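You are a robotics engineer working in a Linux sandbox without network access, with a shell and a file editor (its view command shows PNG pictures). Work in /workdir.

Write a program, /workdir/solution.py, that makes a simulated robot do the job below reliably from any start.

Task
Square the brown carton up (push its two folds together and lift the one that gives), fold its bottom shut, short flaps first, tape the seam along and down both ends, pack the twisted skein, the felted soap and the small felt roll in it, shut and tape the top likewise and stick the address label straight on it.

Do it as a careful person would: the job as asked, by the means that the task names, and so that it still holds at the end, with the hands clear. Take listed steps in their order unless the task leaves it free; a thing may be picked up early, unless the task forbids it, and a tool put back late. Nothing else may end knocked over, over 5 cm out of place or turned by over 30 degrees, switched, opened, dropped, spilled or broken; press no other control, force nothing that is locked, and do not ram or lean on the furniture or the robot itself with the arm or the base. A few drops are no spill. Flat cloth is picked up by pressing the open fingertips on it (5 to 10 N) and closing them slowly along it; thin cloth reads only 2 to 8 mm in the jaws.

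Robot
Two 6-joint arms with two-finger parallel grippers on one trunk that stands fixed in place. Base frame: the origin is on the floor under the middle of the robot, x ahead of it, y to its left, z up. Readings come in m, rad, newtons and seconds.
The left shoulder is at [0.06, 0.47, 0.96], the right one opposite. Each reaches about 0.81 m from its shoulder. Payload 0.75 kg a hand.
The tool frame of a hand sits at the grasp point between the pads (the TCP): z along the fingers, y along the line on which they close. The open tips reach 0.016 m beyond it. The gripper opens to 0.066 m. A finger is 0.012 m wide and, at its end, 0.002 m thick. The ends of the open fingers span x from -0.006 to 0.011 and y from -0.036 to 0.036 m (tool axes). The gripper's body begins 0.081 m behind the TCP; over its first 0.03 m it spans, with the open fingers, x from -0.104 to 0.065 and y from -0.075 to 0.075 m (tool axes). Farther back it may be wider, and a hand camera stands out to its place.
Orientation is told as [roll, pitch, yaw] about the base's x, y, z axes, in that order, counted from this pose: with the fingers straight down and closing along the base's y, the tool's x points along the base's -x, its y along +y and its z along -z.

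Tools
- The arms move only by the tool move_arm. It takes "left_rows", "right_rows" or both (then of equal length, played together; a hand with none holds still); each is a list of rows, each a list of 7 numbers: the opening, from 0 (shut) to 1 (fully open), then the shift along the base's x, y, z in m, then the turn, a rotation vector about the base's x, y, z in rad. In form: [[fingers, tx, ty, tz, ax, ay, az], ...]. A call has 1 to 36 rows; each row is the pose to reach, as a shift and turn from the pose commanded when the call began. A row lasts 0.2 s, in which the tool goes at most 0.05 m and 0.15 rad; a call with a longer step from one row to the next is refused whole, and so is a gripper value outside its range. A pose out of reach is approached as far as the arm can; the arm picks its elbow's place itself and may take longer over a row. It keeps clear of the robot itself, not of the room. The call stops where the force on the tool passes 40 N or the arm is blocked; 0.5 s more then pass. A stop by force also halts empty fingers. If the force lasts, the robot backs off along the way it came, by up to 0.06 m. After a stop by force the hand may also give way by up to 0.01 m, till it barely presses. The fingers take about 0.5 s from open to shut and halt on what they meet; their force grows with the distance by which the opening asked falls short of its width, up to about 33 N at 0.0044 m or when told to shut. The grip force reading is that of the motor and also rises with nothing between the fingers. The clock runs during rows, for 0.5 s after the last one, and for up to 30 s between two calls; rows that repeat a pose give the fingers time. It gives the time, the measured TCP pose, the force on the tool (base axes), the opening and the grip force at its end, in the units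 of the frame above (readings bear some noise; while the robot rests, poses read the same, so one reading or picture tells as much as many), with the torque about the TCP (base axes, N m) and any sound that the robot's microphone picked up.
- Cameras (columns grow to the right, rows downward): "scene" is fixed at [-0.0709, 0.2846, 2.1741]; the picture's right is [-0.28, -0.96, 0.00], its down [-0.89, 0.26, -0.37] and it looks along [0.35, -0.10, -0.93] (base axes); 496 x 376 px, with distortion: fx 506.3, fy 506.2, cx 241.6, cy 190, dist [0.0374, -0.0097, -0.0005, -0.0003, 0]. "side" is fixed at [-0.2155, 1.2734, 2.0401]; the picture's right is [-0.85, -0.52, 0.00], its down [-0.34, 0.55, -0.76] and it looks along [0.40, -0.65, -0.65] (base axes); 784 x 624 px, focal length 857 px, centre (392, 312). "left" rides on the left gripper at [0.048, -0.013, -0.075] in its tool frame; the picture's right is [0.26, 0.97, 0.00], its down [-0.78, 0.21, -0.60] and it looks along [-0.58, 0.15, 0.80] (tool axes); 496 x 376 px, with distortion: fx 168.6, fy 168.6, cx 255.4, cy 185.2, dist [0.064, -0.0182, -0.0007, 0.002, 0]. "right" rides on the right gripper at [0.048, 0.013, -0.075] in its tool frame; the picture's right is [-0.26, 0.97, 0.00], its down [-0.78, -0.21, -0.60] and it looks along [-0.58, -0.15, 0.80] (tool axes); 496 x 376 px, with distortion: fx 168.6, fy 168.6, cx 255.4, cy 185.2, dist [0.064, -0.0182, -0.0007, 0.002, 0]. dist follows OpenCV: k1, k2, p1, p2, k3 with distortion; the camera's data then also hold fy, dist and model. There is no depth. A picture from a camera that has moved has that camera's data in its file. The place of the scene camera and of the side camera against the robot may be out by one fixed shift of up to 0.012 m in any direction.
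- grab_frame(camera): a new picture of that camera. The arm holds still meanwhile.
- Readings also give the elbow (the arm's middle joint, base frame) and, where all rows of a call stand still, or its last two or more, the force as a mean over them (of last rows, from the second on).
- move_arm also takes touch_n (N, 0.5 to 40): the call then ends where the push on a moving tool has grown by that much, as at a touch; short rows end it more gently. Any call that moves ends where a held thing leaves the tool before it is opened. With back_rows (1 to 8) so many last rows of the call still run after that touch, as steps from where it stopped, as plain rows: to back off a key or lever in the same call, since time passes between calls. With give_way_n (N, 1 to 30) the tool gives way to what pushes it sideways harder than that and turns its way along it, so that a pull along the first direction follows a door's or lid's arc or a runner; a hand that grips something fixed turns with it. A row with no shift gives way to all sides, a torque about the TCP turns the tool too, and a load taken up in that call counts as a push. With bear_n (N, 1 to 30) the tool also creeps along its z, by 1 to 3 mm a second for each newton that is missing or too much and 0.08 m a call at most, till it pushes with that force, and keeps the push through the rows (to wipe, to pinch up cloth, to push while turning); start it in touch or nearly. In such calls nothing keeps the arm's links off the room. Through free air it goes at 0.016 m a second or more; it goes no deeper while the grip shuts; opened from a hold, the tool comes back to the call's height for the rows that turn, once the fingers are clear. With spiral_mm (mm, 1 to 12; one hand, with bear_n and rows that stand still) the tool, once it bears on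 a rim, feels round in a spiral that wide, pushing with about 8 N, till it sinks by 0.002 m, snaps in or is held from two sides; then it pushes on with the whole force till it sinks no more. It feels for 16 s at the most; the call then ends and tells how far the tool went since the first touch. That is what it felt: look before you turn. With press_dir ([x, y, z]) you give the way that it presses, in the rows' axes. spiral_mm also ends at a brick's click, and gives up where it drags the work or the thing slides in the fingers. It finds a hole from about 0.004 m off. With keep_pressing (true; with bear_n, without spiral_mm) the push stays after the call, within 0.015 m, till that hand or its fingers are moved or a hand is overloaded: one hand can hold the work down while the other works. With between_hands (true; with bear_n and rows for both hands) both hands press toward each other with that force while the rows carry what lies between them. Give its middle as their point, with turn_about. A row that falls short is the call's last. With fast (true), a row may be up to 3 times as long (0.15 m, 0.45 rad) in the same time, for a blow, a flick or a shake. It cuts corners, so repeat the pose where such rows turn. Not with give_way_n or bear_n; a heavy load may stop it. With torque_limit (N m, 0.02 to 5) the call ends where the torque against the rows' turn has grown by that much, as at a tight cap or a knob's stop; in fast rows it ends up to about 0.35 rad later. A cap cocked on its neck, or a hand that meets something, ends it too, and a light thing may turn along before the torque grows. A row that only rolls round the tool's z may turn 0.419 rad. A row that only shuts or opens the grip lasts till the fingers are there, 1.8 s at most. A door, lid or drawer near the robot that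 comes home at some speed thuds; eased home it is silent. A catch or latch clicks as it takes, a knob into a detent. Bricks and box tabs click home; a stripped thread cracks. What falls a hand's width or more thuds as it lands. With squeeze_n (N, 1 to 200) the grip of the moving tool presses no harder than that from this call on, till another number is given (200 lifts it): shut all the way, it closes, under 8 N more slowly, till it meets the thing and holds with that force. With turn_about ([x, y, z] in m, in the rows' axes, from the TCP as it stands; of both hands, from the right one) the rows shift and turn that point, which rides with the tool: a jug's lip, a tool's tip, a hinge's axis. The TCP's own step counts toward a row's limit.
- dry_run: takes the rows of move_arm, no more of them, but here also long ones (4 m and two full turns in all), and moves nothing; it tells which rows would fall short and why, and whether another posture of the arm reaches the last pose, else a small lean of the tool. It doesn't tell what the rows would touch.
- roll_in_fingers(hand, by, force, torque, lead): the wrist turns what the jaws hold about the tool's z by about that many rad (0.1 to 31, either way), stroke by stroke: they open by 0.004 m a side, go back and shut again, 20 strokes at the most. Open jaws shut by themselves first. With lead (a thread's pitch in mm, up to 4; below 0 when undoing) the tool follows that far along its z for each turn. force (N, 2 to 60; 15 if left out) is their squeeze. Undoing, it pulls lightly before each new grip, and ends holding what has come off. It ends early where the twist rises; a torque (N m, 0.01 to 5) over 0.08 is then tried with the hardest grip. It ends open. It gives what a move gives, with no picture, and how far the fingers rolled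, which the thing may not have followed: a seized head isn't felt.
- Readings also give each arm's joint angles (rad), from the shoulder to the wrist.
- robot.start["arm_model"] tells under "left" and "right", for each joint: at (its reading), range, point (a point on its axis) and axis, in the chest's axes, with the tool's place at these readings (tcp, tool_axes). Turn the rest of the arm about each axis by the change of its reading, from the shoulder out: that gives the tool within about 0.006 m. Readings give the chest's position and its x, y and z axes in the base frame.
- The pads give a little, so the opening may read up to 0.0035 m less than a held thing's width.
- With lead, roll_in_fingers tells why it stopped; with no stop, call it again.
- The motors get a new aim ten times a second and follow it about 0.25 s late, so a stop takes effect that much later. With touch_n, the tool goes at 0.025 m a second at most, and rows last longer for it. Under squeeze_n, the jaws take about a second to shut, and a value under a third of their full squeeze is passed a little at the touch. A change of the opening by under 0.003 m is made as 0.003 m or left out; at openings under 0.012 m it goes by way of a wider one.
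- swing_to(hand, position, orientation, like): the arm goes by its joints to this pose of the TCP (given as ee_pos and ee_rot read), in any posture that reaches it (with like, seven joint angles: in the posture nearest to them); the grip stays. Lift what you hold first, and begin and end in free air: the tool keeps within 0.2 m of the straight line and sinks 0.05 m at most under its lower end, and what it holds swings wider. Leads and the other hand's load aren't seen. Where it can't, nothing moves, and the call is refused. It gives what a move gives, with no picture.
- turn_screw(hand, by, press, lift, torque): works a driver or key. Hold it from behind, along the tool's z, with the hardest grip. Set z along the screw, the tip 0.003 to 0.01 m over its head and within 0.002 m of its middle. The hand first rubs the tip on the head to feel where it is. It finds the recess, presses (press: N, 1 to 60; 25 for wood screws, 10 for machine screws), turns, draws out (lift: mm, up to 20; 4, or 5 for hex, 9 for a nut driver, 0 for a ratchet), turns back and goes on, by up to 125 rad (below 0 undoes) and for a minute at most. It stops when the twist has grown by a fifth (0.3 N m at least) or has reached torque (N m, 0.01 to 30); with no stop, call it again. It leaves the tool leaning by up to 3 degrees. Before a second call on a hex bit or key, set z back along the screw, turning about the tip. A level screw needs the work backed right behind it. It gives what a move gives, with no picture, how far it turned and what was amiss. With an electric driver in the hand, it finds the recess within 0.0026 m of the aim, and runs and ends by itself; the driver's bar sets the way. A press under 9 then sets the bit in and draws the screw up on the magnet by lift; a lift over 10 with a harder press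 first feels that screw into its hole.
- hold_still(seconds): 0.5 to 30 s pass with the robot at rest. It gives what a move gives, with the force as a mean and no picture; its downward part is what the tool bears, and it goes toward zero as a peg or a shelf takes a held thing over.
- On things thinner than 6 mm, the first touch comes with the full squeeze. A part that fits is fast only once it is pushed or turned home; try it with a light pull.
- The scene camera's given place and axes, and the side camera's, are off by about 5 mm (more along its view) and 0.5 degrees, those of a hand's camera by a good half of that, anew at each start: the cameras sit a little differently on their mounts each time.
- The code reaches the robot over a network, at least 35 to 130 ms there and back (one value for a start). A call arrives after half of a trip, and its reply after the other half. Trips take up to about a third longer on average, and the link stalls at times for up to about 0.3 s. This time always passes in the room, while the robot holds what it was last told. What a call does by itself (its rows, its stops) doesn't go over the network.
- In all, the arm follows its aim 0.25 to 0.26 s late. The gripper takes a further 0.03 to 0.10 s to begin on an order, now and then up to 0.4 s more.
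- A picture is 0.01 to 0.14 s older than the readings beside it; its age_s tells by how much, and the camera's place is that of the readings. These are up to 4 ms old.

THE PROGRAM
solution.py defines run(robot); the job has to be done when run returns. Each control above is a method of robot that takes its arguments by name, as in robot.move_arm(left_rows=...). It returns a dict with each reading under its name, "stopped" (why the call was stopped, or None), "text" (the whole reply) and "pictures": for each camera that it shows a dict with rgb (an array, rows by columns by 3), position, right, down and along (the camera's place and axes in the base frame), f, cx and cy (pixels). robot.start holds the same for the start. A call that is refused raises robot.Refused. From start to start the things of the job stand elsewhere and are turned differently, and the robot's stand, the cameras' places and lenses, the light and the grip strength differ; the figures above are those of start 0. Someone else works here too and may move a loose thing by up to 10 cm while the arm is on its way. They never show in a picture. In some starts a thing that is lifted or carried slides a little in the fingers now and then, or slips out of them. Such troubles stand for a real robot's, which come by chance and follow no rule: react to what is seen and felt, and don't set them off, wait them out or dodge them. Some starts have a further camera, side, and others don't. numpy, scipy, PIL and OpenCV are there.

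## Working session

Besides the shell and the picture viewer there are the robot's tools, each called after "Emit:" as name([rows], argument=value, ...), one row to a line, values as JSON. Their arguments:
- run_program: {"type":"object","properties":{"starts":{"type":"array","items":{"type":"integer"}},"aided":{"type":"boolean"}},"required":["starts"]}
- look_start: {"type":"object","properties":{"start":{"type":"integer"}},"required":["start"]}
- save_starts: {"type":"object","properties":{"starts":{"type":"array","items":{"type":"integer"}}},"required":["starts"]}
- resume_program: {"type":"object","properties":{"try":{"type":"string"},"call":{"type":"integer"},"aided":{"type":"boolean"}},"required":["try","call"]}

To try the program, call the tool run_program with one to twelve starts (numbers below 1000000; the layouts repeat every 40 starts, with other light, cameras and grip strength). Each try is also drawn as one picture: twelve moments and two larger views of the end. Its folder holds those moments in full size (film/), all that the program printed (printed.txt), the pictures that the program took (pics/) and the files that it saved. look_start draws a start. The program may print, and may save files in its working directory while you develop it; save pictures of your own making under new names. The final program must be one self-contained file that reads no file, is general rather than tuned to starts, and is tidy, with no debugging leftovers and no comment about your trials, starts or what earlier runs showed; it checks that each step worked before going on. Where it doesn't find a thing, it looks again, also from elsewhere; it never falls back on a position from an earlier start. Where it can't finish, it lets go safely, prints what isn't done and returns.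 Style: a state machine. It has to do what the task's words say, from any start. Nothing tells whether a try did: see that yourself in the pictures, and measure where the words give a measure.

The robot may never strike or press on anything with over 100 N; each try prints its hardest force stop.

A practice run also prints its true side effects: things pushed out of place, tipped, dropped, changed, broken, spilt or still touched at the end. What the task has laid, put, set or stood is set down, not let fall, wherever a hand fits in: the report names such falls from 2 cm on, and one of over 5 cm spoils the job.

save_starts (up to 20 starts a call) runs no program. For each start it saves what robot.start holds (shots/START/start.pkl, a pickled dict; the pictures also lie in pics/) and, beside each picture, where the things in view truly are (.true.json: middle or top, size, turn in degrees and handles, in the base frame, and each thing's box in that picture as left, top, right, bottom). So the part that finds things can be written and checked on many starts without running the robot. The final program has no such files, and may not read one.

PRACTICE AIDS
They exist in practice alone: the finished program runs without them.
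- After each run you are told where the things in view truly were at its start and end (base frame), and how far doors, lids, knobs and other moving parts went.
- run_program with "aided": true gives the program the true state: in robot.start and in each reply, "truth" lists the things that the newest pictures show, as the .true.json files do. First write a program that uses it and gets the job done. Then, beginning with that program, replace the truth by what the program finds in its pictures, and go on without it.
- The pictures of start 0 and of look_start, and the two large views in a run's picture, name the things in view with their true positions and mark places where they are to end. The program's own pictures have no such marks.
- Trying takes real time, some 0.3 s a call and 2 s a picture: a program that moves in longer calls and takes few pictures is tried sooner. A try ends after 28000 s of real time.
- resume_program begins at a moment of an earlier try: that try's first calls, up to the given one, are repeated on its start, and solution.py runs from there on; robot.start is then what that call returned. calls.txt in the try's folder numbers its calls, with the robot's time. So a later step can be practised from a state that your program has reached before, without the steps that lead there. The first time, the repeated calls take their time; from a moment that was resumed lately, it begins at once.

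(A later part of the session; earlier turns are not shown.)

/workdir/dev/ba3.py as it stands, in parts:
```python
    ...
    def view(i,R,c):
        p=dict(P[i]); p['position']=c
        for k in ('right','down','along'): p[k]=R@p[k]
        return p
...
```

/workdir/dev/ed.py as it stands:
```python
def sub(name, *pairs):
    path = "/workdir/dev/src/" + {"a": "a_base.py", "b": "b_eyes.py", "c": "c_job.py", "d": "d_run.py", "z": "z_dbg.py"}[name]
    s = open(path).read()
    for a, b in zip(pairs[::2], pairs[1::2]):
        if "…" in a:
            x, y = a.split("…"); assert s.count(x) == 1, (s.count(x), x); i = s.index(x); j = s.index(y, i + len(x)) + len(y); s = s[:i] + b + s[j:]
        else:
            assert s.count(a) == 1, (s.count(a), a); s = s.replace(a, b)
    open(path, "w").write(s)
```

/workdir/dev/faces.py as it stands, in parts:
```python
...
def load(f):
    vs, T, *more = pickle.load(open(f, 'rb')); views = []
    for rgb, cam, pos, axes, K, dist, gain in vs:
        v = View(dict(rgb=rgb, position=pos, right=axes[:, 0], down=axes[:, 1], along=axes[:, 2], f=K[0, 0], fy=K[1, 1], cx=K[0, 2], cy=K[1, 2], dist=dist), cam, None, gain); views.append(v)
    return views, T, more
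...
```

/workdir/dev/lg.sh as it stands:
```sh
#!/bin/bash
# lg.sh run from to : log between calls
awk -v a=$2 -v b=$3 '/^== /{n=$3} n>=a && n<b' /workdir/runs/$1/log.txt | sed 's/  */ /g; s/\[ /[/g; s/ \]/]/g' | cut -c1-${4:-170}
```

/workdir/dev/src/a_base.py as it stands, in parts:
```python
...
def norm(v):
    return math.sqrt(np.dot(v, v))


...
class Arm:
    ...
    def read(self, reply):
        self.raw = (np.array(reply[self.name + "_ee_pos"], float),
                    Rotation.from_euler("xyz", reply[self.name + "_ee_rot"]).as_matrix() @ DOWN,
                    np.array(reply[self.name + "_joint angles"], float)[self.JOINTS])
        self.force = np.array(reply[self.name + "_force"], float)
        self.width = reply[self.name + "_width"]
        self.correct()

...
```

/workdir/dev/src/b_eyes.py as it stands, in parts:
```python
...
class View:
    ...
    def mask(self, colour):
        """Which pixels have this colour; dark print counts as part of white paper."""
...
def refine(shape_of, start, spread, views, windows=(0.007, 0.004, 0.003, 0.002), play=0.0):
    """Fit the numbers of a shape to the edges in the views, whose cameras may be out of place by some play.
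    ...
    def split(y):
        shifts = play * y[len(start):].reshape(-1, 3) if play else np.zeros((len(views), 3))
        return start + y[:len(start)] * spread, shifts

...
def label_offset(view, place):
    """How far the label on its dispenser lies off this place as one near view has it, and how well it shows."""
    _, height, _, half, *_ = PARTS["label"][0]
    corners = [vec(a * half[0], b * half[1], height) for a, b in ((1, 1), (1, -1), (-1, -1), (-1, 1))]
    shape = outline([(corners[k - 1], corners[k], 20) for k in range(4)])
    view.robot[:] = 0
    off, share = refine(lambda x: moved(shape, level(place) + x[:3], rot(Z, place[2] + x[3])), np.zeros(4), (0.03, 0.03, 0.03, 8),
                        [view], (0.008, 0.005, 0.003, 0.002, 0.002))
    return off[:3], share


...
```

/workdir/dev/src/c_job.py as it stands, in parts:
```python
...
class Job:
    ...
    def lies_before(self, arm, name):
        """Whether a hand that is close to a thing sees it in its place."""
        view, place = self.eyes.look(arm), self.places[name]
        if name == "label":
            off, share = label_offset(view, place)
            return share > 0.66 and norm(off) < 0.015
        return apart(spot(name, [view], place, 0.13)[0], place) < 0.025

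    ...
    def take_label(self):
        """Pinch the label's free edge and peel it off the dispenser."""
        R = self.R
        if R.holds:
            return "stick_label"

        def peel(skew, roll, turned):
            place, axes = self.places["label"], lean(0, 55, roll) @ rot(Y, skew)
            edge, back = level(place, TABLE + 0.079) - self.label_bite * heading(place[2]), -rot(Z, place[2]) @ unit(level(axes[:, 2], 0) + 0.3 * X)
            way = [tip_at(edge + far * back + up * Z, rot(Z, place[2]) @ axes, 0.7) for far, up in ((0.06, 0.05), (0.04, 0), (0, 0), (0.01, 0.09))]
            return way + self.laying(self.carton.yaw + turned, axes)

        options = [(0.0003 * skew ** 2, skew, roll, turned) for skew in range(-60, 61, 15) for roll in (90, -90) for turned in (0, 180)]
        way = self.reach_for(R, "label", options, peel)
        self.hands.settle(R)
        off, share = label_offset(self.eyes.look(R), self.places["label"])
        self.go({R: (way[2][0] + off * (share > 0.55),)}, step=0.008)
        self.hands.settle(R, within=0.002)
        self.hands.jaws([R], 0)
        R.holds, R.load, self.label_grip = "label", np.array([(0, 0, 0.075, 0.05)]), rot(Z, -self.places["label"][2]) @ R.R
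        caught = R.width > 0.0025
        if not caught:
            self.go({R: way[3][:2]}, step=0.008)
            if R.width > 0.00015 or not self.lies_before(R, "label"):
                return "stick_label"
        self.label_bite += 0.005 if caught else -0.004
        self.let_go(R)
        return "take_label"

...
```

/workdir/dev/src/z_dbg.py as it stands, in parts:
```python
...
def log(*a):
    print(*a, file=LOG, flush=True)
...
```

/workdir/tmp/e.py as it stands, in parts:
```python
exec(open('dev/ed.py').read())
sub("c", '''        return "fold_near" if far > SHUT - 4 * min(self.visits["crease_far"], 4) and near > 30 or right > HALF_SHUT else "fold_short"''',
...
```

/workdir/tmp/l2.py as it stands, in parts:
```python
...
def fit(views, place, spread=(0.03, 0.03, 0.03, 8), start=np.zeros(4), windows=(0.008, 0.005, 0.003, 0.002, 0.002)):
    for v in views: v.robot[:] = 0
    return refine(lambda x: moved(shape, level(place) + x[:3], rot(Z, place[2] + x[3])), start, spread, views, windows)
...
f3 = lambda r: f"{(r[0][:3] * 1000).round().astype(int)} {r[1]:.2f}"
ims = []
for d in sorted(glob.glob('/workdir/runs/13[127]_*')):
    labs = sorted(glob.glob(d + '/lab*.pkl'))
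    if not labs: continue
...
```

View /workdir/tmp/a.png

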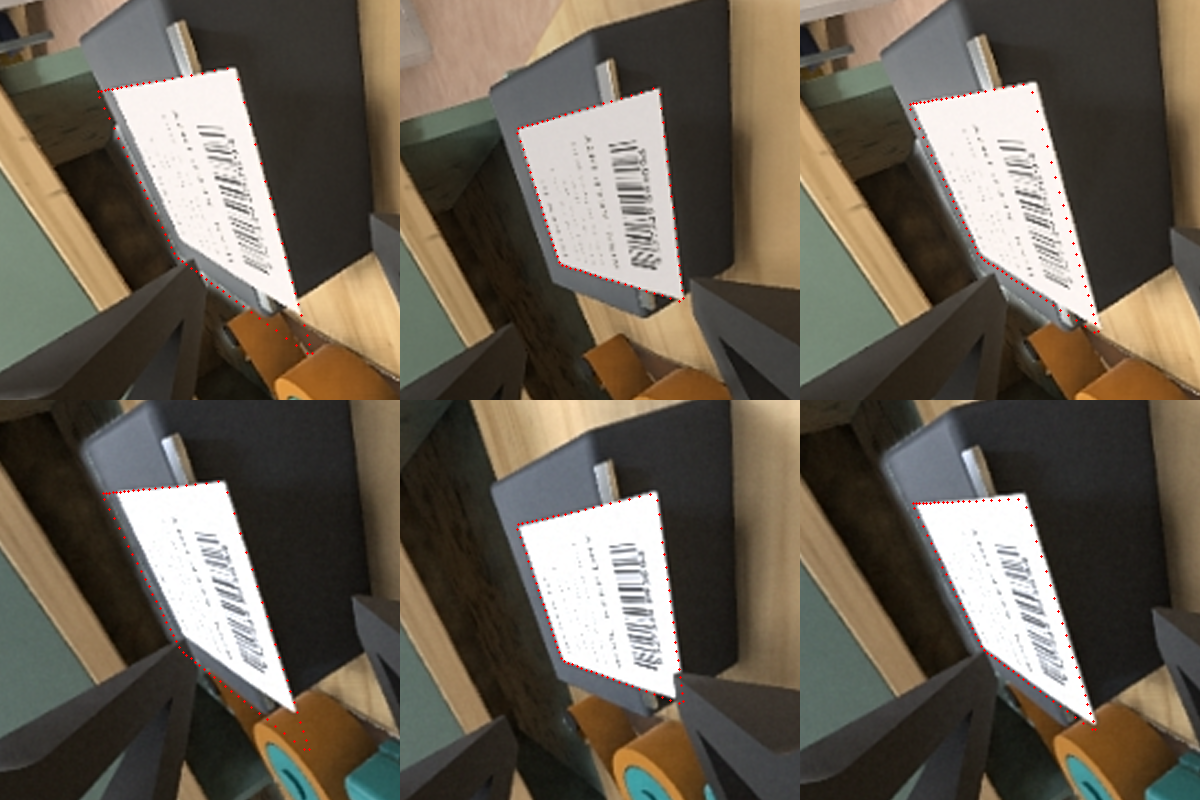

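```bash
cd /workdir; python3 - <<'E'
s = open('tmp/l2.py').read().split("ims = []")[0]
exec(s)
for d in sorted(glob.glob('/workdir/runs/13[0127]_*')):
    out = []
    for f in sorted(glob.glob(d + '/lab*.pkl'))[:4][1:] + sorted(glob.glob(d + '/lab*.pkl'))[4:][-1:]:
        near, T, (place,) = load(f); a = fit(near, place); v = near[0]
        v.log = cv2.GaussianBlur(np.dstack([v.mask("white").astype(np.float32)] * 3), (0, 0), 1.2) * 0.4
        b = fit(near, place); out.append(f"{f3(a)} > {f3(b)}")
    print(d[14:], " | ".join(out).replace("  ", " "))
E
```

```text
130_start23 [ 8 -2 -16] 0.61 > [-9 -3 -2] 0.56 | [-9 10 3] 0.76 > [ 1 1 -4] 0.73 | [ 6 -4 -5] 0.78 > [ 5 -4 -3] 0.77 | [ 1 3 -2] 0.78 > [ 4 -2 -5] 0.78
131_start23 [ 2 0 -6] 0.77 > [ 3 0 -7] 0.69 | [ 0 0 -2] 0.47 > [ 0 -1 0] 0.01
132_start25 [-4 -2 0] 0.80 > [-4 -2 0] 0.77 | [-2 10 6] 0.59 > [ 0 -1 0] 0.01
132_start30 [ 0 -2 -1] 0.70 > [ 0 -2 -1] 0.67 | [ 11 -3 -12] 0.58 > [ 5 9 -3] 0.22
132_start32 [ 2 0 -2] 0.75 > [ 3 0 -2] 0.71
132_start34 [-3 -3 -1] 0.79 > [-4 -4 0] 0.71 | [-2 -2 -1] 0.80 > [-1 -3 -1] 0.79 | [-2 -3 -1] 0.79 > [-2 -3 -1] 0.78 | [-7 3 4] 0.45 > [ 0 -2 0] 0.01
132_start35 [-5 -3 1] 0.80 > [-3 -3 0] 0.78 | [-7 9 10] 0.51 > [ 0 -2 0] 0.02
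132_start36 [-10  1  1] 0.70 > [ -5 -11 -2] 0.78
137_start38 [-21  0  7] 0.74 > [-1 -4 -4] 0.76 | [-20 -1  6] 0.76 > [-2 -4 -5] 0.79 | [ 1 -4 -3] 0.79 > [ 1 -4 -3] 0.79 | [-1 3 13] 0.52 > [1 2 0] 0.01
137_start40 [-3 -1 1] 0.75 > [-2 -1 1] 0.72
137_start41 [-21 -3  5] 0.73 > [-3 -2 -4] 0.78 | [-21 -4  5] 0.71 > [-3 -3 -3] 0.78 | [-2 -1 -3] 0.80 > [-1 -2 -3] 0.79 | [-21 -4  5] 0.72 > [-4 -3 -3] 0.78
137_start42 [ 1 -2 -2] 0.78 > [ 1 -2 -2] 0.76 | [ 7 -4 3] 0.49 > [ 3 -4 7] 0.22
137_start43 [-2 -2 -2] 0.76 > [-1 -3 -2] 0.76
137_start53 [1 2 1] 0.69 > [2 1 1] 0.66 | [ 7 -7 -7] 0.65 > [ 0 -4 2] 0.15
```

```bash
cd /workdir; python3 - <<'E'
exec(open('dev/ed.py').read())
sub("b", '''    view.robot[:] = 0
    off, share = refine(''', '''    view.robot[:] = 0
    view.log[:] = cv2.GaussianBlur(0.4 * view.mask("white"), (0, 0), 1.2)[..., None]
    off, share = refine(''')
sub("c", "share > 0.66 and norm(off) < 0.015", "share > 0.45 and norm(off) < 0.02", "off * (share > 0.55)", "off * (share > 0.45)")
E
f='s/ r\([0-9]\) F/ F/g'; dev/lg.sh 137_start40 41 102 150 | grep -v "travel:\|settle:\|let_go\|choose\|STOP\|creep" | sed "$f"; echo; dev/lg.sh 137_start41 207 218 200 | grep -v " fit" | sed "$f"; cat dev/tp.sh
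```

```text
== make_room 41
== square 41
 flat [0.421 0.123 -83.032] 0.87 ([0.427, 0.121, 0.742], -83.0)
 flat [0.421 0.121 -83.184] 0.86 ([0.427, 0.121, 0.742], -83.0)
 [46 75s square:1493] l [0.408 0.249 0.754] e[-1 0 -1] F[0 0 2] w0.0402 r [0.454 -0.145 0.756] e[1 0 1] F[1 1 3] w0.0
 [47 77s square:1495] l [0.408 0.249 0.738] e[0 0 4] F[-4 2 13] w0.0406 r [0.453 -0.145 0.742] e[1 -1 8] F[-8 -6 15] w0.0
 [48 78s square:1497] l [0.406 0.249 0.738] e[-2 0 -2] F[3 -2 -4] w0.0402 r [0.451 -0.147 0.742] e[-2 -2 -3] F[6 4 -4] w0.0
 [53 83s square:1499] l [0.41 0.226 0.741] e[-1 -3 1] F[-3 3 1] w0.0402 r [0.446 -0.122 0.746] e[-4 3 1] F[-8 -6 2] w0.0
 [54 85s square:1501] l [0.413 0.224 0.743] e[2 -2 1] F[-4 18 2] w0.0402 r [0.445 -0.122 0.743] e[-2 0 -3] F[8 -11 -3] w0.0
 [55 88s square:1503] l [0.412 0.225 0.741] e[2 -1 -1] F[5 7 -2] w0.0402 r [0.449 -0.113 0.814] e[5 -9 -2] F[1 -13 -2] w0.0
 [56 91s square:1505] l [0.41 0.227 0.742] e[0 1 1] F[-5 9 0] w0.0402 r [0.443 -0.12 0.757] e[-3 2 2] F[1 -5 2] w0.0
 [57 93s square:1506] l [0.406 0.265 0.831] e[0 -1 -1] F[1 0 -4] w0.0402 r [0.446 -0.16 0.845] e[-1 0 -2] F[-1 0 -5] w0.0
== inspect_lying 57
 flat [0.418 0.123 -85.063] 0.88 ([0.422, 0.122, 0.742], -84.0)
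 flat [0.414 0.125 -84.173] 0.89 ([0.422, 0.122, 0.742], -84.0)
== make_room 61
== square 61
 flat [0.415 0.125 -83.809] 0.86 ([0.422, 0.122, 0.742], -84.0)
 flat [0.415 0.123 -83.943] 0.86 ([0.422, 0.122, 0.742], -84.0)
 [66 103s square:1493] l [0.401 0.254 0.756] e[0 1 1] F[1 -1 2] w0.0402 r [0.443 -0.141 0.757] e[2 1 2] F[2 1 2] w0.0
 [69 106s square:1495] l [0.402 0.254 0.737] e[0 2 3] F[-6 4 19] w0.0398 r [0.444 -0.141 0.742] e[2 0 8] F[-8 -5 14] w0.0
 [70 107s square:1497] l [0.401 0.254 0.738] e[0 2 -2] F[5 -4 -4] w0.0402 r [0.443 -0.141 0.742] e[1 0 -3] F[5 5 -5] w0.0
 [75 112s square:1499] l [0.402 0.229 0.741] e[-1 -4 0] F[-4 4 2] w0.0402 r [0.435 -0.119 0.744] e[-5 2 0] F[-6 -6 2] w0.0
 [76 114s square:1501] l [0.404 0.227 0.742] e[2 -1 2] F[-6 18 1] w0.0402 r [0.433 -0.119 0.742] e[-2 0 -2] F[6 -13 -3] w0.0
 [77 118s square:1503] l [0.402 0.228 0.74] e[0 -1 0] F[5 6 -1] w0.0402 r [0.437 -0.11 0.813] e[5 -10 -1] F[1 -12 -1] w0.0
 [78 120s square:1505] l [0.403 0.229 0.741] e[0 0 0] F[-6 10 2] w0.0402 r [0.431 -0.118 0.756] e[-4 1 2] F[1 -5 3] w0.0
 [79 122s square:1506] l [0.398 0.269 0.832] e[0 0 1] F[2 -1 -3] w0.0402 r [0.434 -0.162 0.843] e[-1 -4 -3] F[0 1 -5] w0.0
== inspect_lying 79
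 flat [0.411 0.126 -86.061] 0.89 ([0.416, 0.125, 0.742], -85.0)
 flat [0.409 0.128 -85.426] 0.88 ([0.416, 0.125, 0.742], -85.0)
== make_room 83
== square 83
 flat [0.409 0.127 -85.227] 0.87 ([0.416, 0.125, 0.742], -85.0)
 flat [0.409 0.126 -85.344] 0.85 ([0.416, 0.125, 0.742], -85.0)
 [88 132s square:1493] l [0.4 0.255 0.755] e[1 0 0] F[1 0 2] w0.0402 r [0.431 -0.141 0.756] e[1 -1 1] F[1 1 3] w0.0
 [89 133s square:1495] l [0.399 0.255 0.738] e[0 0 4] F[-2 3 16] w0.0406 r [0.431 -0.141 0.742] e[1 -2 8] F[-12 -11 21] w0.0
 [90 135s square:1497] l [0.397 0.256 0.738] e[-2 0 -2] F[4 -2 -4] w0.0402 r [0.431 -0.141 0.742] e[1 -2 -3] F[3 3 -3] w0.0
 [95 140s square:1499] l [0.4 0.232 0.742] e[-1 -4 1] F[-4 4 1] w0.0402 r [0.426 -0.117 0.745] e[-2 3 1] F[-5 -7 2] w0.0
 [96 141s square:1501] l [0.4 0.231 0.742] e[0 -1 1] F[-2 16 1] w0.0402 r [0.427 -0.116 0.745] e[1 1 0] F[5 -14 0] w0.0
 [97 145s square:1503] l [0.399 0.23 0.741] e[0 -2 -1] F[5 5 -4] w0.0402 r [0.425 -0.097 0.817] e[0 1 1] F[1 -10 -2] w0.0
 [98 148s square:1509] l [0.401 0.15 0.75] e[-4 -4 1] F[-5 7 4] w0.0402 r [0.42 -0.041 0.882] e[-2 13 22] F[-2 -5 13] w0.0
 [99 150s square:1511] r [0.419 -0.035 0.881] e[-2 5 3] F[-2 -4 11] w0.0
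 [100 153s square:1512] l [0.39 0.332 0.932] e[-2 1 0] F[1 0 -4] w0.0402
 [101 158s square:1513] r [0.421 0.073 0.844] e[8 5 28] F[-7 -13 20] w0.0
 [102 164s square:1514] r [0.423 -0.062 0.957] e[1 -2 -5] F[3 4 -3] w0.0

== tip_over 207
 choose left [45.0, 7.0] [0.3 0.6 1.9 -1.6 -1.5 -0.1] 0.83
 [208 350s travel:523] l [0.288 0.157 1.017] e[0 0 -2] F[-2 3 -1] w0.0467
 [209 flip left] None
 [210 355s travel:528] l [0.363 0.143 0.92] e[-2 1 0] F[-5 1 2] w0.0467
 choose right [30.0, 12.0] [1.1 0.2 2.6 0.1 -1. -0.6] 2.83
 [211 360s travel:523] r [0.408 -0.218 1.248] e[-1 -1 5] F[5 2 4] w0.0461
 [212 flip right] None
 [213 364s travel:528] r [0.262 -0.084 0.922] e[-1 0 1] F[1 1 2] w0.0461
 FIT 216 bot 0.361 0.006 -23 sh-1 q0.83 -2,-1,-0@90/90 -3,1,-0@90/90 -1,2,-0@90/90 -1,0,-0@90/90
 [217 365s heave:1948] l [0.355 0.118 0.871] e[0 -1 0] F[-5 2 2] w0.0467 r [0.272 -0.061 0.873] e[-2 0 3] F[-3 -4 3] w0.0461
 FAR right hand row 1 (row 1: the arm would meet the robot's body; short by 0.004 m and 0.0 rad)
 TROUBLE right hand out of reach, approached as far as the arm can: row 1 (row 1: the arm would meet the robot's body; short by 0.004 m and 0.0 rad)
 [218 366s heave:1951] l [0.353 0.113 0.87] e[0 0 0] F[-1 2 2] w0.0467 r [0.275 -0.058 0.873] e[0 0 0] F[-2 -5 3] w0.0461
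 ^ raised in heave:1951
#!/bin/bash
/workdir/dev/lg.sh $1 $2 $3 150 | grep -v "travel\|^ fit\|spot\|REACH\|FIT" | sed 's/ w0.0\([0-9]*\)/ w\1/; s/ [0-9]*s roll_tape:[0-9]*//; s/ F\[[^]]*\]//; s/ roller \[[^ ]* \([^ ]*\) [^]]*\] q.*/ \1/; s/ r \[[^]]*\]//' | paste -sd'|' | sed 's/| heard/ H/g; s/| rips/ n/g; s/| held/ h/g' | tr '|' '\n'
```

```bash
cd /workdir; for r in runs/129* runs/132* runs/137*; do echo ${r:5} $(grep -A12 "== tip_over" $r/log.txt | grep "choose right\|FIT" | cut -c1-75 | sed 's/choose right//; s/ sh.*//; s/FIT [0-9]* bot//'); done; dev/tp.sh 137_start40 475 512 | head -12;  dev/tp.sh 137_start43 426 466
```

```text
129_start20 [30.0, 12.0] [ 1.1 0.2 2.6 0.1 -1. -0.6] 2.83 0.364 0.006 -23
129_start23 [45.0, 12.0] [ 1. 0.3 2.5 0.1 -1.1 -0.8] 1.51 0.403 -0.002 -26
129_start25 [30.0, 12.0] [ 1. 0.2 2.5 -0. -1. -0.5] 1.11 0.411 0.002 -26
129_start27 [30.0, 12.0] [ 1.1 0.2 2.6 0. -1. -0.6] 2.83 0.362 0.015 -24
129_start28 [30.0, 12.0] [ 1. 0.2 2.6 -0.1 -1. -0.5] 2.82 0.356 0.005 -21
129_start29 [30.0, 12.0] [ 1.1 0.2 2.5 0.1 -1. -0.6] 2.83 0.365 0.019 -23
132_start25 [30.0, 7.0] [ 0.9 0.3 2.5 -0.2 -1.1 -0.5] 0.94 0.416 0.000 -25
132_start30 [30.0, 12.0] [ 1.1 0.2 2.6 0. -1. -0.5] 2.83 0.370 0.008 -23
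132_start32 [30.0, 12.0] [ 1.1 0.2 2.6 0. -1. -0.6] 2.83 0.365 0.011 -23
132_start34 [30.0, 12.0] [ 1. 0.2 2.5 -0. -1. -0.5] 1.12 0.411 -0.008 -27
132_start35 [30.0, 12.0] [ 1.1 0.2 2.6 0.1 -1. -0.6] 2.83 0.362 0.018 -23
132_start36 [30.0, 12.0] [ 1.1 0.2 2.6 0. -1. -0.5] 2.83 0.369 0.007 -23
137_start38 [30.0, 12.0] [ 1.1 0.2 2.6 0. -1. -0.5] 2.83 0.359 0.008 -21
137_start40 [30.0, 12.0] [ 1. 0.2 2.5 -0.1 -1. -0.5] 1.11 0.410 0.004 -25
137_start41 [30.0, 12.0] [ 1.1 0.2 2.6 0.1 -1. -0.6] 2.83 0.361 0.006 -23 [30.0, 12.0] [ 1.1 0.2 2.6 0. -1. -0.5] 2.80 0.360 0.004 -24
137_start42 [30.0, 12.0] [ 1.1 0.2 2.6 0. -1. -0.5] 2.82 0.362 0.014 -23
137_start43 [30.0, 12.0] [ 1.1 0.2 2.6 0.1 -1. -0.6] 2.83 0.357 0.012 -24
137_start53 [30.0, 7.0] [ 1. 0.4 2.3 -0.1 -1.1 -0.5] 0.94 0.417 0.046 -24
== tape 475
 choose right [] [0.6 0.5 1.1 0.5 0.7 -0.8] 0.50 h 36/0 0.033
 [478] e[2 -1 2] r1 w218 T0.12 g23 n0 h 36/0 0.033
 [480] e[-11 15 -5] r4 w222 T0.82 g23 H rip n1 h 36/-3 0.026
 [482] e[-11 12 -8] r4 w222 T0.55 g23 h 36/-4 0.023
 [484] e[5 -8 -8] r1 w218 T0.11 g23 h 37/-2 0.029
 [486] e[20 -14 -10] r4 w222 T0.70 g23 H snap, rip h 37/-4 0.022
 [488] e[7 8 -3] r3 w246 T0.60 g23 H rip n2
 [489 866s tape:1900] l [0.387 0.127 0.895] e[1 1 -2] r0 w519
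 choose left [-90.0] [0.5 0.8 1.1 0.8 1.3 -0.2] 0.11
 [491 870s steady:1888] l [0.45 0.04 0.857] e[-1 -2 0] r0 w
 [492 872s steady:1889] l [0.449 0.043 0.842] e[-2 1 -4] r1 w h 34/-12 -0.
== tape 426
 choose right [] [0.6 0.5 1. 0.4 0.9 -0.7] 0.59 h 43/1 0.035
 [429] e[-1 -1 1] r0 w218 T0.12 g33 n0 h 42/1 0.037
 [431] e[-11 13 -11] r4 w218 T0.87 g33 n0 h 42/-1 0.031
 [433] e[-15 13 -5] r6 w221 T1.18 g33 H rip, snap, rip n2 h 41/-3 0.027
 [435] e[-12 14 -9] r5 w221 T0.71 g33 H rip h 41/-4 0.024
 [437] e[5 -7 -10] r1 w218 T0.21 g33 h 42/-1 0.03
 [439] e[24 -15 -12] r4 w218 T0.76 g33 H rip h 42/-2 0.028
 [441] e[6 10 -3] r3 w224 T0.44 g33 H rip n3
 [442 743s tape:1900] l [0.357 0.136 0.895] e[1 -1 0] r0 w517
 choose left [90.0] [0.5 0.6 1.3 0.8 1.2 2.9] 2.00
 [445 753s steady:1888] l [0.425 0.056 0.858] e[0 -1 1] r1 w
 [446 755s steady:1889] l [0.423 0.059 0.84] e[-3 3 -5] r1 w h 40/-5 0.021
 [448] e[7 1 -2] r3 w221 T0.50 g33 h 40/-4 0.022
 [450] e[5 1 -7] r3 w221 T0.39 g33 H snap, rip, rip h 20/-2 0.031
 [452] e[2 2 -1] r2 w218 T0.64 g33 H rip, rip n4 h 41/2 0.038
 [454] e[-2 1 0] r3 w218 T0.78 g32 H rip n1 h 42/2 0.038
 [456] e[-7 1 -5] r2 w218 T0.76 g33 n0 h 43/2 0.04
 [458] e[-3 0 7] r4 w221 T0.98 g34 n0 h 45/4 0.044
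 [460] e[-1 0 18] r5 w228 T1.13 g33 n0 h 44/7 0.051
 [462] e[-6 -1 6] r4 w228 T0.98 g33 H rip n1 h 22/8 0.056
 [464] e[-3 1 9] r4 w228 T0.94 g32 H rip, snap, rip n2
 [465 786s tear_tape:1877] e[2 4 13] r1 w224 T0.24 g33 H snap
 [466 788s tape:1906] l [0.455 0.133 0.894] e[-1 1 -5] r1 w66
```

```bash
cd /workdir; python3 dev/faces.py runs/137_start40/tape525.pkl runs/137_start43/tape480.pkl runs/137_start53/tape265.pkl runs/137_start53/tape378.pkl runs/137_start53/tape447.pkl runs/137_start53/tape529.pkl
```

```text
(no output)
```

View /workdir/tmp/a.png

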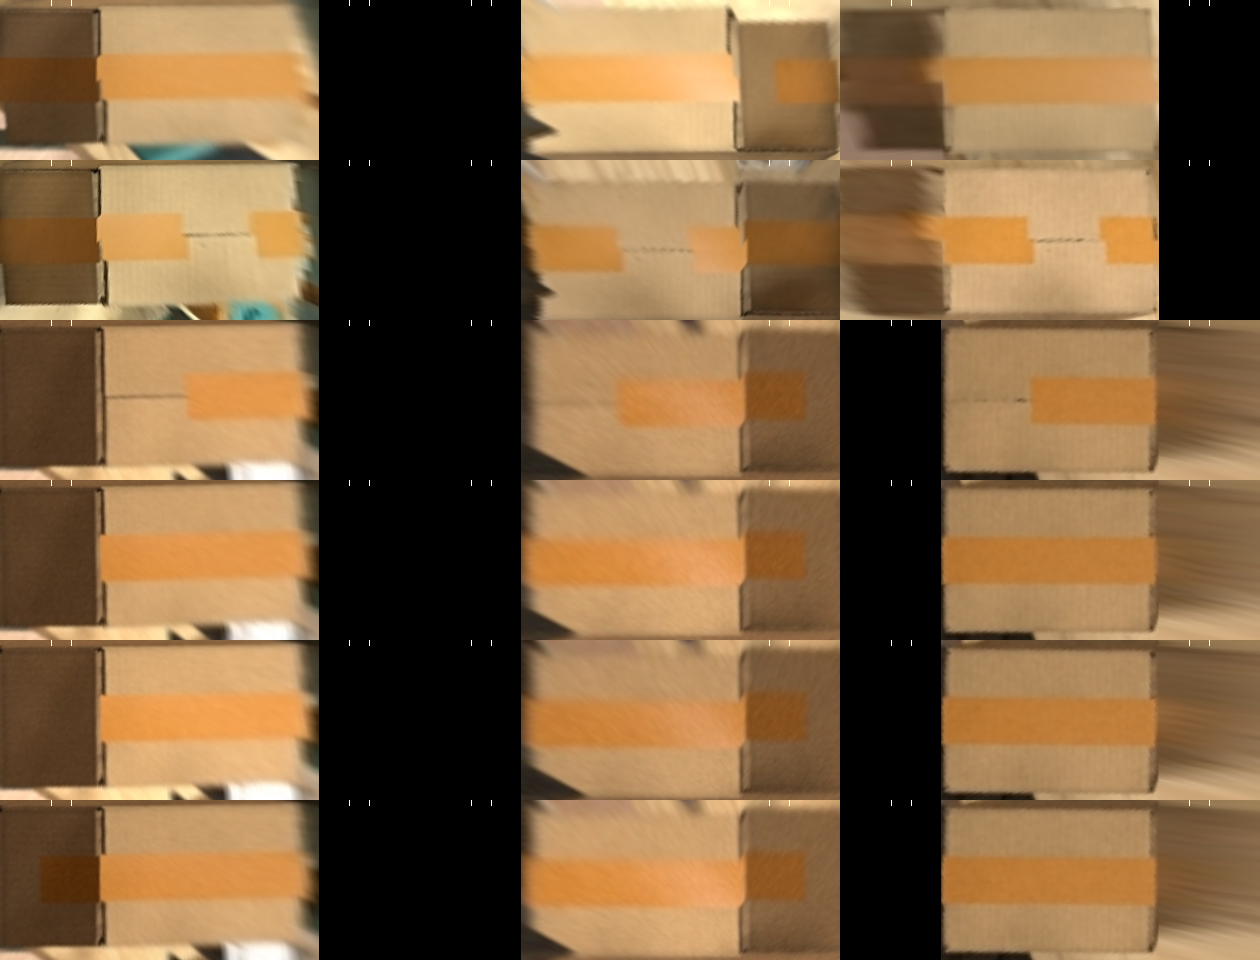

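```bash
cd /workdir; dev/lg.sh 137_start53 207 220 110 | grep "choose\|held"; dev/tp.sh 137_start53 220 245 | cut -c1-110; dev/lg.sh 137_start53 272 285 110 | grep "choose\|held"; dev/tp.sh 137_start53 285 364 | cut -c1-100 | sed -n '1,2p;12,30p'; dev/lg.sh 137_start53 385 401 110 | grep "choose\|held"; dev/tp.sh 137_start53 401 426 | cut -c1-110 | sed -n '2p;12,20p';  dev/tp.sh 137_start53 467 516 | cut -c1-100 | sed -n '1,2p;12,30p'; dev/lg.sh 137_start53 163 530 70 | grep FIT
```

```text
 choose right [25.0, 0.0] [0.7 0.6 1.3 -0.3 0.9 -2.5] 0.81
 held 54/0 roller [0.118 0.034 0.155] q0.81
 choose right [0.04, -90.0] [0.7 0.2 1.1 0.3 1.2 -0.5] 0.20
 held 54/0 roller [0.119 0.034 0.155] q0.82
 held 23/-0 roller [0.178 0.031 0.078] q0.82
== tape 220
 choose right [] [0.6 0.6 0.8 0.7 0.7 -0.9] 0.70 h 23/-0 0.032
 [223] e[-1 0 4] r1 w218 T0.18 g20 n0 h 23/0 0.033
 [225] e[-18 22 -6] r5 w234 T0.75 g20 n0 h 21/-8 0.008
 [227] e[-24 22 -7] r7 w256 T0.84 g20 n0 h 18/-14 -0.013
 [229] e[-26 18 -7] r7 w281 T1.04 g20 n0 h 15/-19 -0.031
 [231] e[-24 15 -8] r8 w297 T1.21 g20 n0 h 8/-15 -0.015
 [233] e[-24 17 -7] r6 w297 T0.66 g20 H rip, rip h 9/-16 -0.019
 [235] e[-6 -5 3] r0 w218 T0.23 g20 H rip h 14/0 0.033
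 [237] e[3 -6 -5] r3 w218 T0.41 g20 H rip h 14/-1 0.031
 [239] e[6 -2 -2] r2 w218 T0.37 g20 H rip n5
 [240 435s tape:1900] l [0.384 0.173 0.966] e[1 0 2] r0 w517
 choose left [-90.0] [0.5 0.6 1.2 0.8 1.4 -0.1] 0.06
 [242 440s steady:1888] l [0.449 0.087 0.928] e[-1 -1 1] r0 w
 [243 441s steady:1889] l [0.447 0.088 0.91] e[-3 -1 -5] r1 w h 14/-1 0.029
 FAR right hand row 11 (row 11: the arm can't take that pose from this posture; short by 0.006 m and 0.035 rad
 TROUBLE right hand out of reach, approached as far as the arm can: row 11 (row 11: the arm can't take that po
 [245] e[0 0 0] r0 w218 T0.42 g20 H rip, rip
 ^ raised in roll_tape:1842
 choose right [25.0, 0.0] [0.7 0.6 1.3 -0.3 0.9 -2.5] 0.71
 held 54/0 roller [0.122 0.034 0.155] q0.81
 choose right [0.04, -90.0] [0.7 0.2 1.2 0.3 1.2 -0.5] 0.23
 held 54/0 roller [0.123 0.034 0.154] q0.79
 held 25/-0 roller [0.178 0.032 0.083] q0.82
== tape 285
 choose right [] [0.6 0.5 0.9 0.6 0.7 -0.8] 0.66 h 25/-0 0.032
 [305 543s tape:1900] l [0.391 0.169 0.965] e[2 0 0] r0 w517
 choose left [-90.0] [0.5 0.6 1.1 0.8 1.4 -0.1] 0.07
 [307 548s steady:1888] l [0.452 0.081 0.928] e[0 -2 2] r0 w
 [308 549s steady:1889] l [0.449 0.083 0.91] e[-3 0 -5] r1 w h 16/-2 0.026
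 [310] e[4 -2 -1] r2 w221 T0.14 g20 H rip, rip h 16/-2 0.025
 [312] e[6 0 -7] r3 w223 T0.34 g20 H rip, rip h 16/-3 0.025
 [314] e[4 2 1] r3 w218 T0.55 g20 H rip, rip n6 h 17/1 0.038
 [316] e[1 1 1] r3 w218 T0.60 g20 n0 h 17/1 0.036
 [318] e[2 -1 -3] r2 w218 T0.59 g20 n0 h 15/3 0.044
 [320] e[9 0 6] r4 w232 T0.67 g20 n0 h 15/8 0.061
 [322] e[12 0 8] r5 w248 T0.89 g20 n0 h 13/14 0.078
 [324] e[13 -1 13] r4 w252 T0.74 g20 n0 h 11/14 0.078
 [326] e[17 -3 10] r4 w253 T0.72 g20 n0 h 7/15 0.076
 [328] e[4 1 11] r2 w253 T0.44 g20 n0 h 9/14 0.074
 [330] e[-6 3 5] r6 w267 T1.13 g20 n0 h 6/17 0.082
 [332] e[-5 1 10] r6 w27 T0.99 g20 n0 h 10/18 0.089
 [334] e[1 2 17] r6 w28 T1.06 g20 n0 h 34/20 0.083
 [336] e[4 1 19] r6 w281 T1.10 g19 n0 h 50/18 0.066
 [338] e[8 -2 15] r5 w283 T1.09 g20 n0 h 55/9 0.05
 choose right [25.0, 0.0] [0.7 0.6 1.3 -0.3 0.9 -2.5] 0.78
 choose right [25.0, 0.0] [0.6 0.7 1.2 -0.2 0.9 -2.6] 0.72
 held 56/0 roller [0.112 0.034 0.159] q0.82
 choose right [0.04, -90.0] [0.7 0.2 1.1 0.3 1.3 -0.5] 0.21
 held 56/0 roller [0.113 0.034 0.158] q0.84
 held 23/-0 roller [0.177 0.033 0.08] q0.82
 choose right [] [0.6 0.5 0.9 0.7 0.7 -0.9] 0.72 h 23/-0 0.032
 [421 715s tape:1900] l [0.39 0.166 0.963] e[0 -2 -2] r0 w518
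 choose left [-90.0] [0.5 0.6 1.1 0.8 1.4 -0.1] 0.06
 [423 720s steady:1888] l [0.453 0.083 0.929] e[-1 1 2] r0 w
 [424 722s steady:1889] l [0.452 0.082 0.91] e[-2 0 -5] r1 w h 15/-1 0.028
 FAR right hand row 11 (row 11: the arm can't take that pose from this posture; short by 0.007 m and 0.017 rad
 TROUBLE right hand out of reach, approached as far as the arm can: row 11 (row 11: the arm can't take that po
 [426] e[0 0 0] r0 w22 T0.49 g20 H rip, rip
 ^ raised in roll_tape:1842
== tape 467
 choose right [] [0.6 0.6 0.8 0.7 0.8 -0.9] 0.72 h 24/-0 0.031
 [484 825s steady:1889] l [0.453 0.081 0.91] e[-2 0 -5] r1 w h 21/-1 0.031
 [486] e[5 -1 -2] r2 w218 T0.30 g20 H rip, rip h 21/-1 0.03
 [488] e[3 1 -7] r3 w22 T0.27 g20 H rip, rip h 21/-2 0.026
 [490] e[1 1 1] r2 w218 T0.57 g20 H rip, rip n6 h 21/0 0.033
 [492] e[0 1 2] r2 w218 T0.53 g20 n0 h 21/0 0.034
 [494] e[3 1 -6] r2 w218 T0.58 g20 H rip n1 h 21/1 0.035
 [496] e[8 -1 2] r3 w223 T0.52 g20 n0 h 21/3 0.041
 [498] e[13 -1 7] r4 w232 T0.66 g20 n0 h 20/7 0.053
 [500] e[13 -1 12] r4 w242 T0.74 g20 n0 h 19/11 0.066
 [502] e[12 0 11] r4 w248 T0.74 g20 n0 h 18/13 0.072
 [504] e[-1 0 14] r2 w248 T0.47 g20 n0 h 19/12 0.071
 [506] e[7 0 7] r4 w249 T0.67 g20 n0 h 19/12 0.071
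 [508] e[8 -1 11] r4 w249 T0.64 g20 n0 h 19/13 0.072
 [510] e[9 0 13] r4 w253 T0.86 g20 n0 h 18/14 0.075
 [512] e[8 -1 6] r4 w253 T0.86 g20 H rip n1 h 18/14 0.077
 [514] e[11 0 10] r4 w256 T0.87 g20 H rip n1
 [515 864s tear_tape:1877] e[0 5 11] r1 w256 T0.26 g20 H snap
 [516 867s tape:1906] l [0.486 0.155 0.966] e[1 1 -4] r1 w659
 FIT 167 bot 0.389 0.046 -75 sh0 q0.88 -2,3,-0@96/96 -3,3,-0@-1/0 -4,3
 FIT 177 bot 0.416 0.057 -26 sh-2 q0.65 0,9,-7@93/96 1,10,-15@13/0 0,1
 FIT 181 bot 0.417 0.060 -28 sh-3 q0.68 -0,9,-7@93/96 5,11,-15@5/0 3,1
 FIT 185 bot 0.415 0.057 -29 sh0 q0.68 -4,4,-7@91/96 1,10,-15@12/0 1,1
 FIT 194 bot 0.419 0.058 -28 sh2 q0.77 0,11,-0@95/96 2,12,-0@10/1 1,13
 FIT 200 bot 0.414 0.053 -28 sh1 q0.78 -5,2,-0@97/96 -3,5,-0@3/1 -3,9,
 FIT 207 bot 0.418 0.051 -23 sh-2 q0.77 2,10,-0@90/96 0,6,-0@90/90 -2,
 FIT 257 bot 0.417 0.052 -26 sh-0 q0.83 -2,3,-0@90/96 -1,3,-0@90/90 -2
 FIT 261 bot 0.417 0.053 -26 sh0 q0.84 -2,4,-0@90/96 -2,4,-0@90/90 -2,
 FIT 272 bot 0.419 0.047 -26 sh-2 q0.82 1,6,-0@90/96 1,5,-0@90/90 -1,4
 FIT 374 bot 0.420 0.051 -26 sh-0 q0.87 -3,2,-0@90/96 -1,3,-0@90/90 -2
 FIT 385 bot 0.421 0.046 -24 sh-2 q0.81 1,7,-0@90/96 1,4,-0@90/90 -1,2
 FIT 439 bot 0.420 0.048 -26 sh-0 q0.84 -2,4,-0@90/96 -2,4,-0@90/90 -2
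 FIT 443 bot 0.420 0.049 -25 sh-0 q0.85 -2,5,-0@90/96 -2,5,-0@90/90 -2
 FIT 454 bot 0.421 0.044 -24 sh-2 q0.83 1,8,-0@90/96 1,5,-0@90/90 -1,2
 FIT 525 bot 0.422 0.047 -25 sh-0 q0.86 -2,4,-0@90/96 -1,4,-0@90/90 -2
 FIT 536 bot 0.417 0.046 -24 sh-3 q0.79 -6,4,-0@90/96 -4,1,-0@90/90 -8
 FIT 547 on 0.403 0.053 -2 sh1 q0.88 -3,4,1@-0/-1 -4,4,-1@2/1 -3,3,0@-
```

```bash
cd /workdir; wc dev/src/*; cat dev/mk.sh; ls runs | tail -5
```

```text
   528   3039  23731 dev/src/a_base.py
   560   4050  31235 dev/src/b_eyes.py
  1069   7483  58900 dev/src/c_job.py
     6     14    115 dev/src/d_run.py
    16    131    984 dev/src/t1.py
    23    212   1443 dev/src/x1.py
    17    110    809 dev/src/x2.py
     9     44    333 dev/src/x3.py
   193   1485  12040 dev/src/z_dbg.py
  2421  16568 129590 total
#!/bin/bash
# usage: mk.sh '{"stop":"state"}' [extra.py]  builds the debug program;  mk.sh final   builds the plain one
cd /workdir/dev/src
if [ "$1" = final ]; then cat a_base.py b_eyes.py c_job.py d_run.py > /workdir/solution.py
else echo "$1" > /workdir/tmp/cfg.json; cat a_base.py b_eyes.py c_job.py d_run.py z_dbg.py $2 > /workdir/solution.py; fi
python3 -m py_compile /workdir/solution.py
137_start40
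137_start41
137_start42
137_start43
137_start53
```

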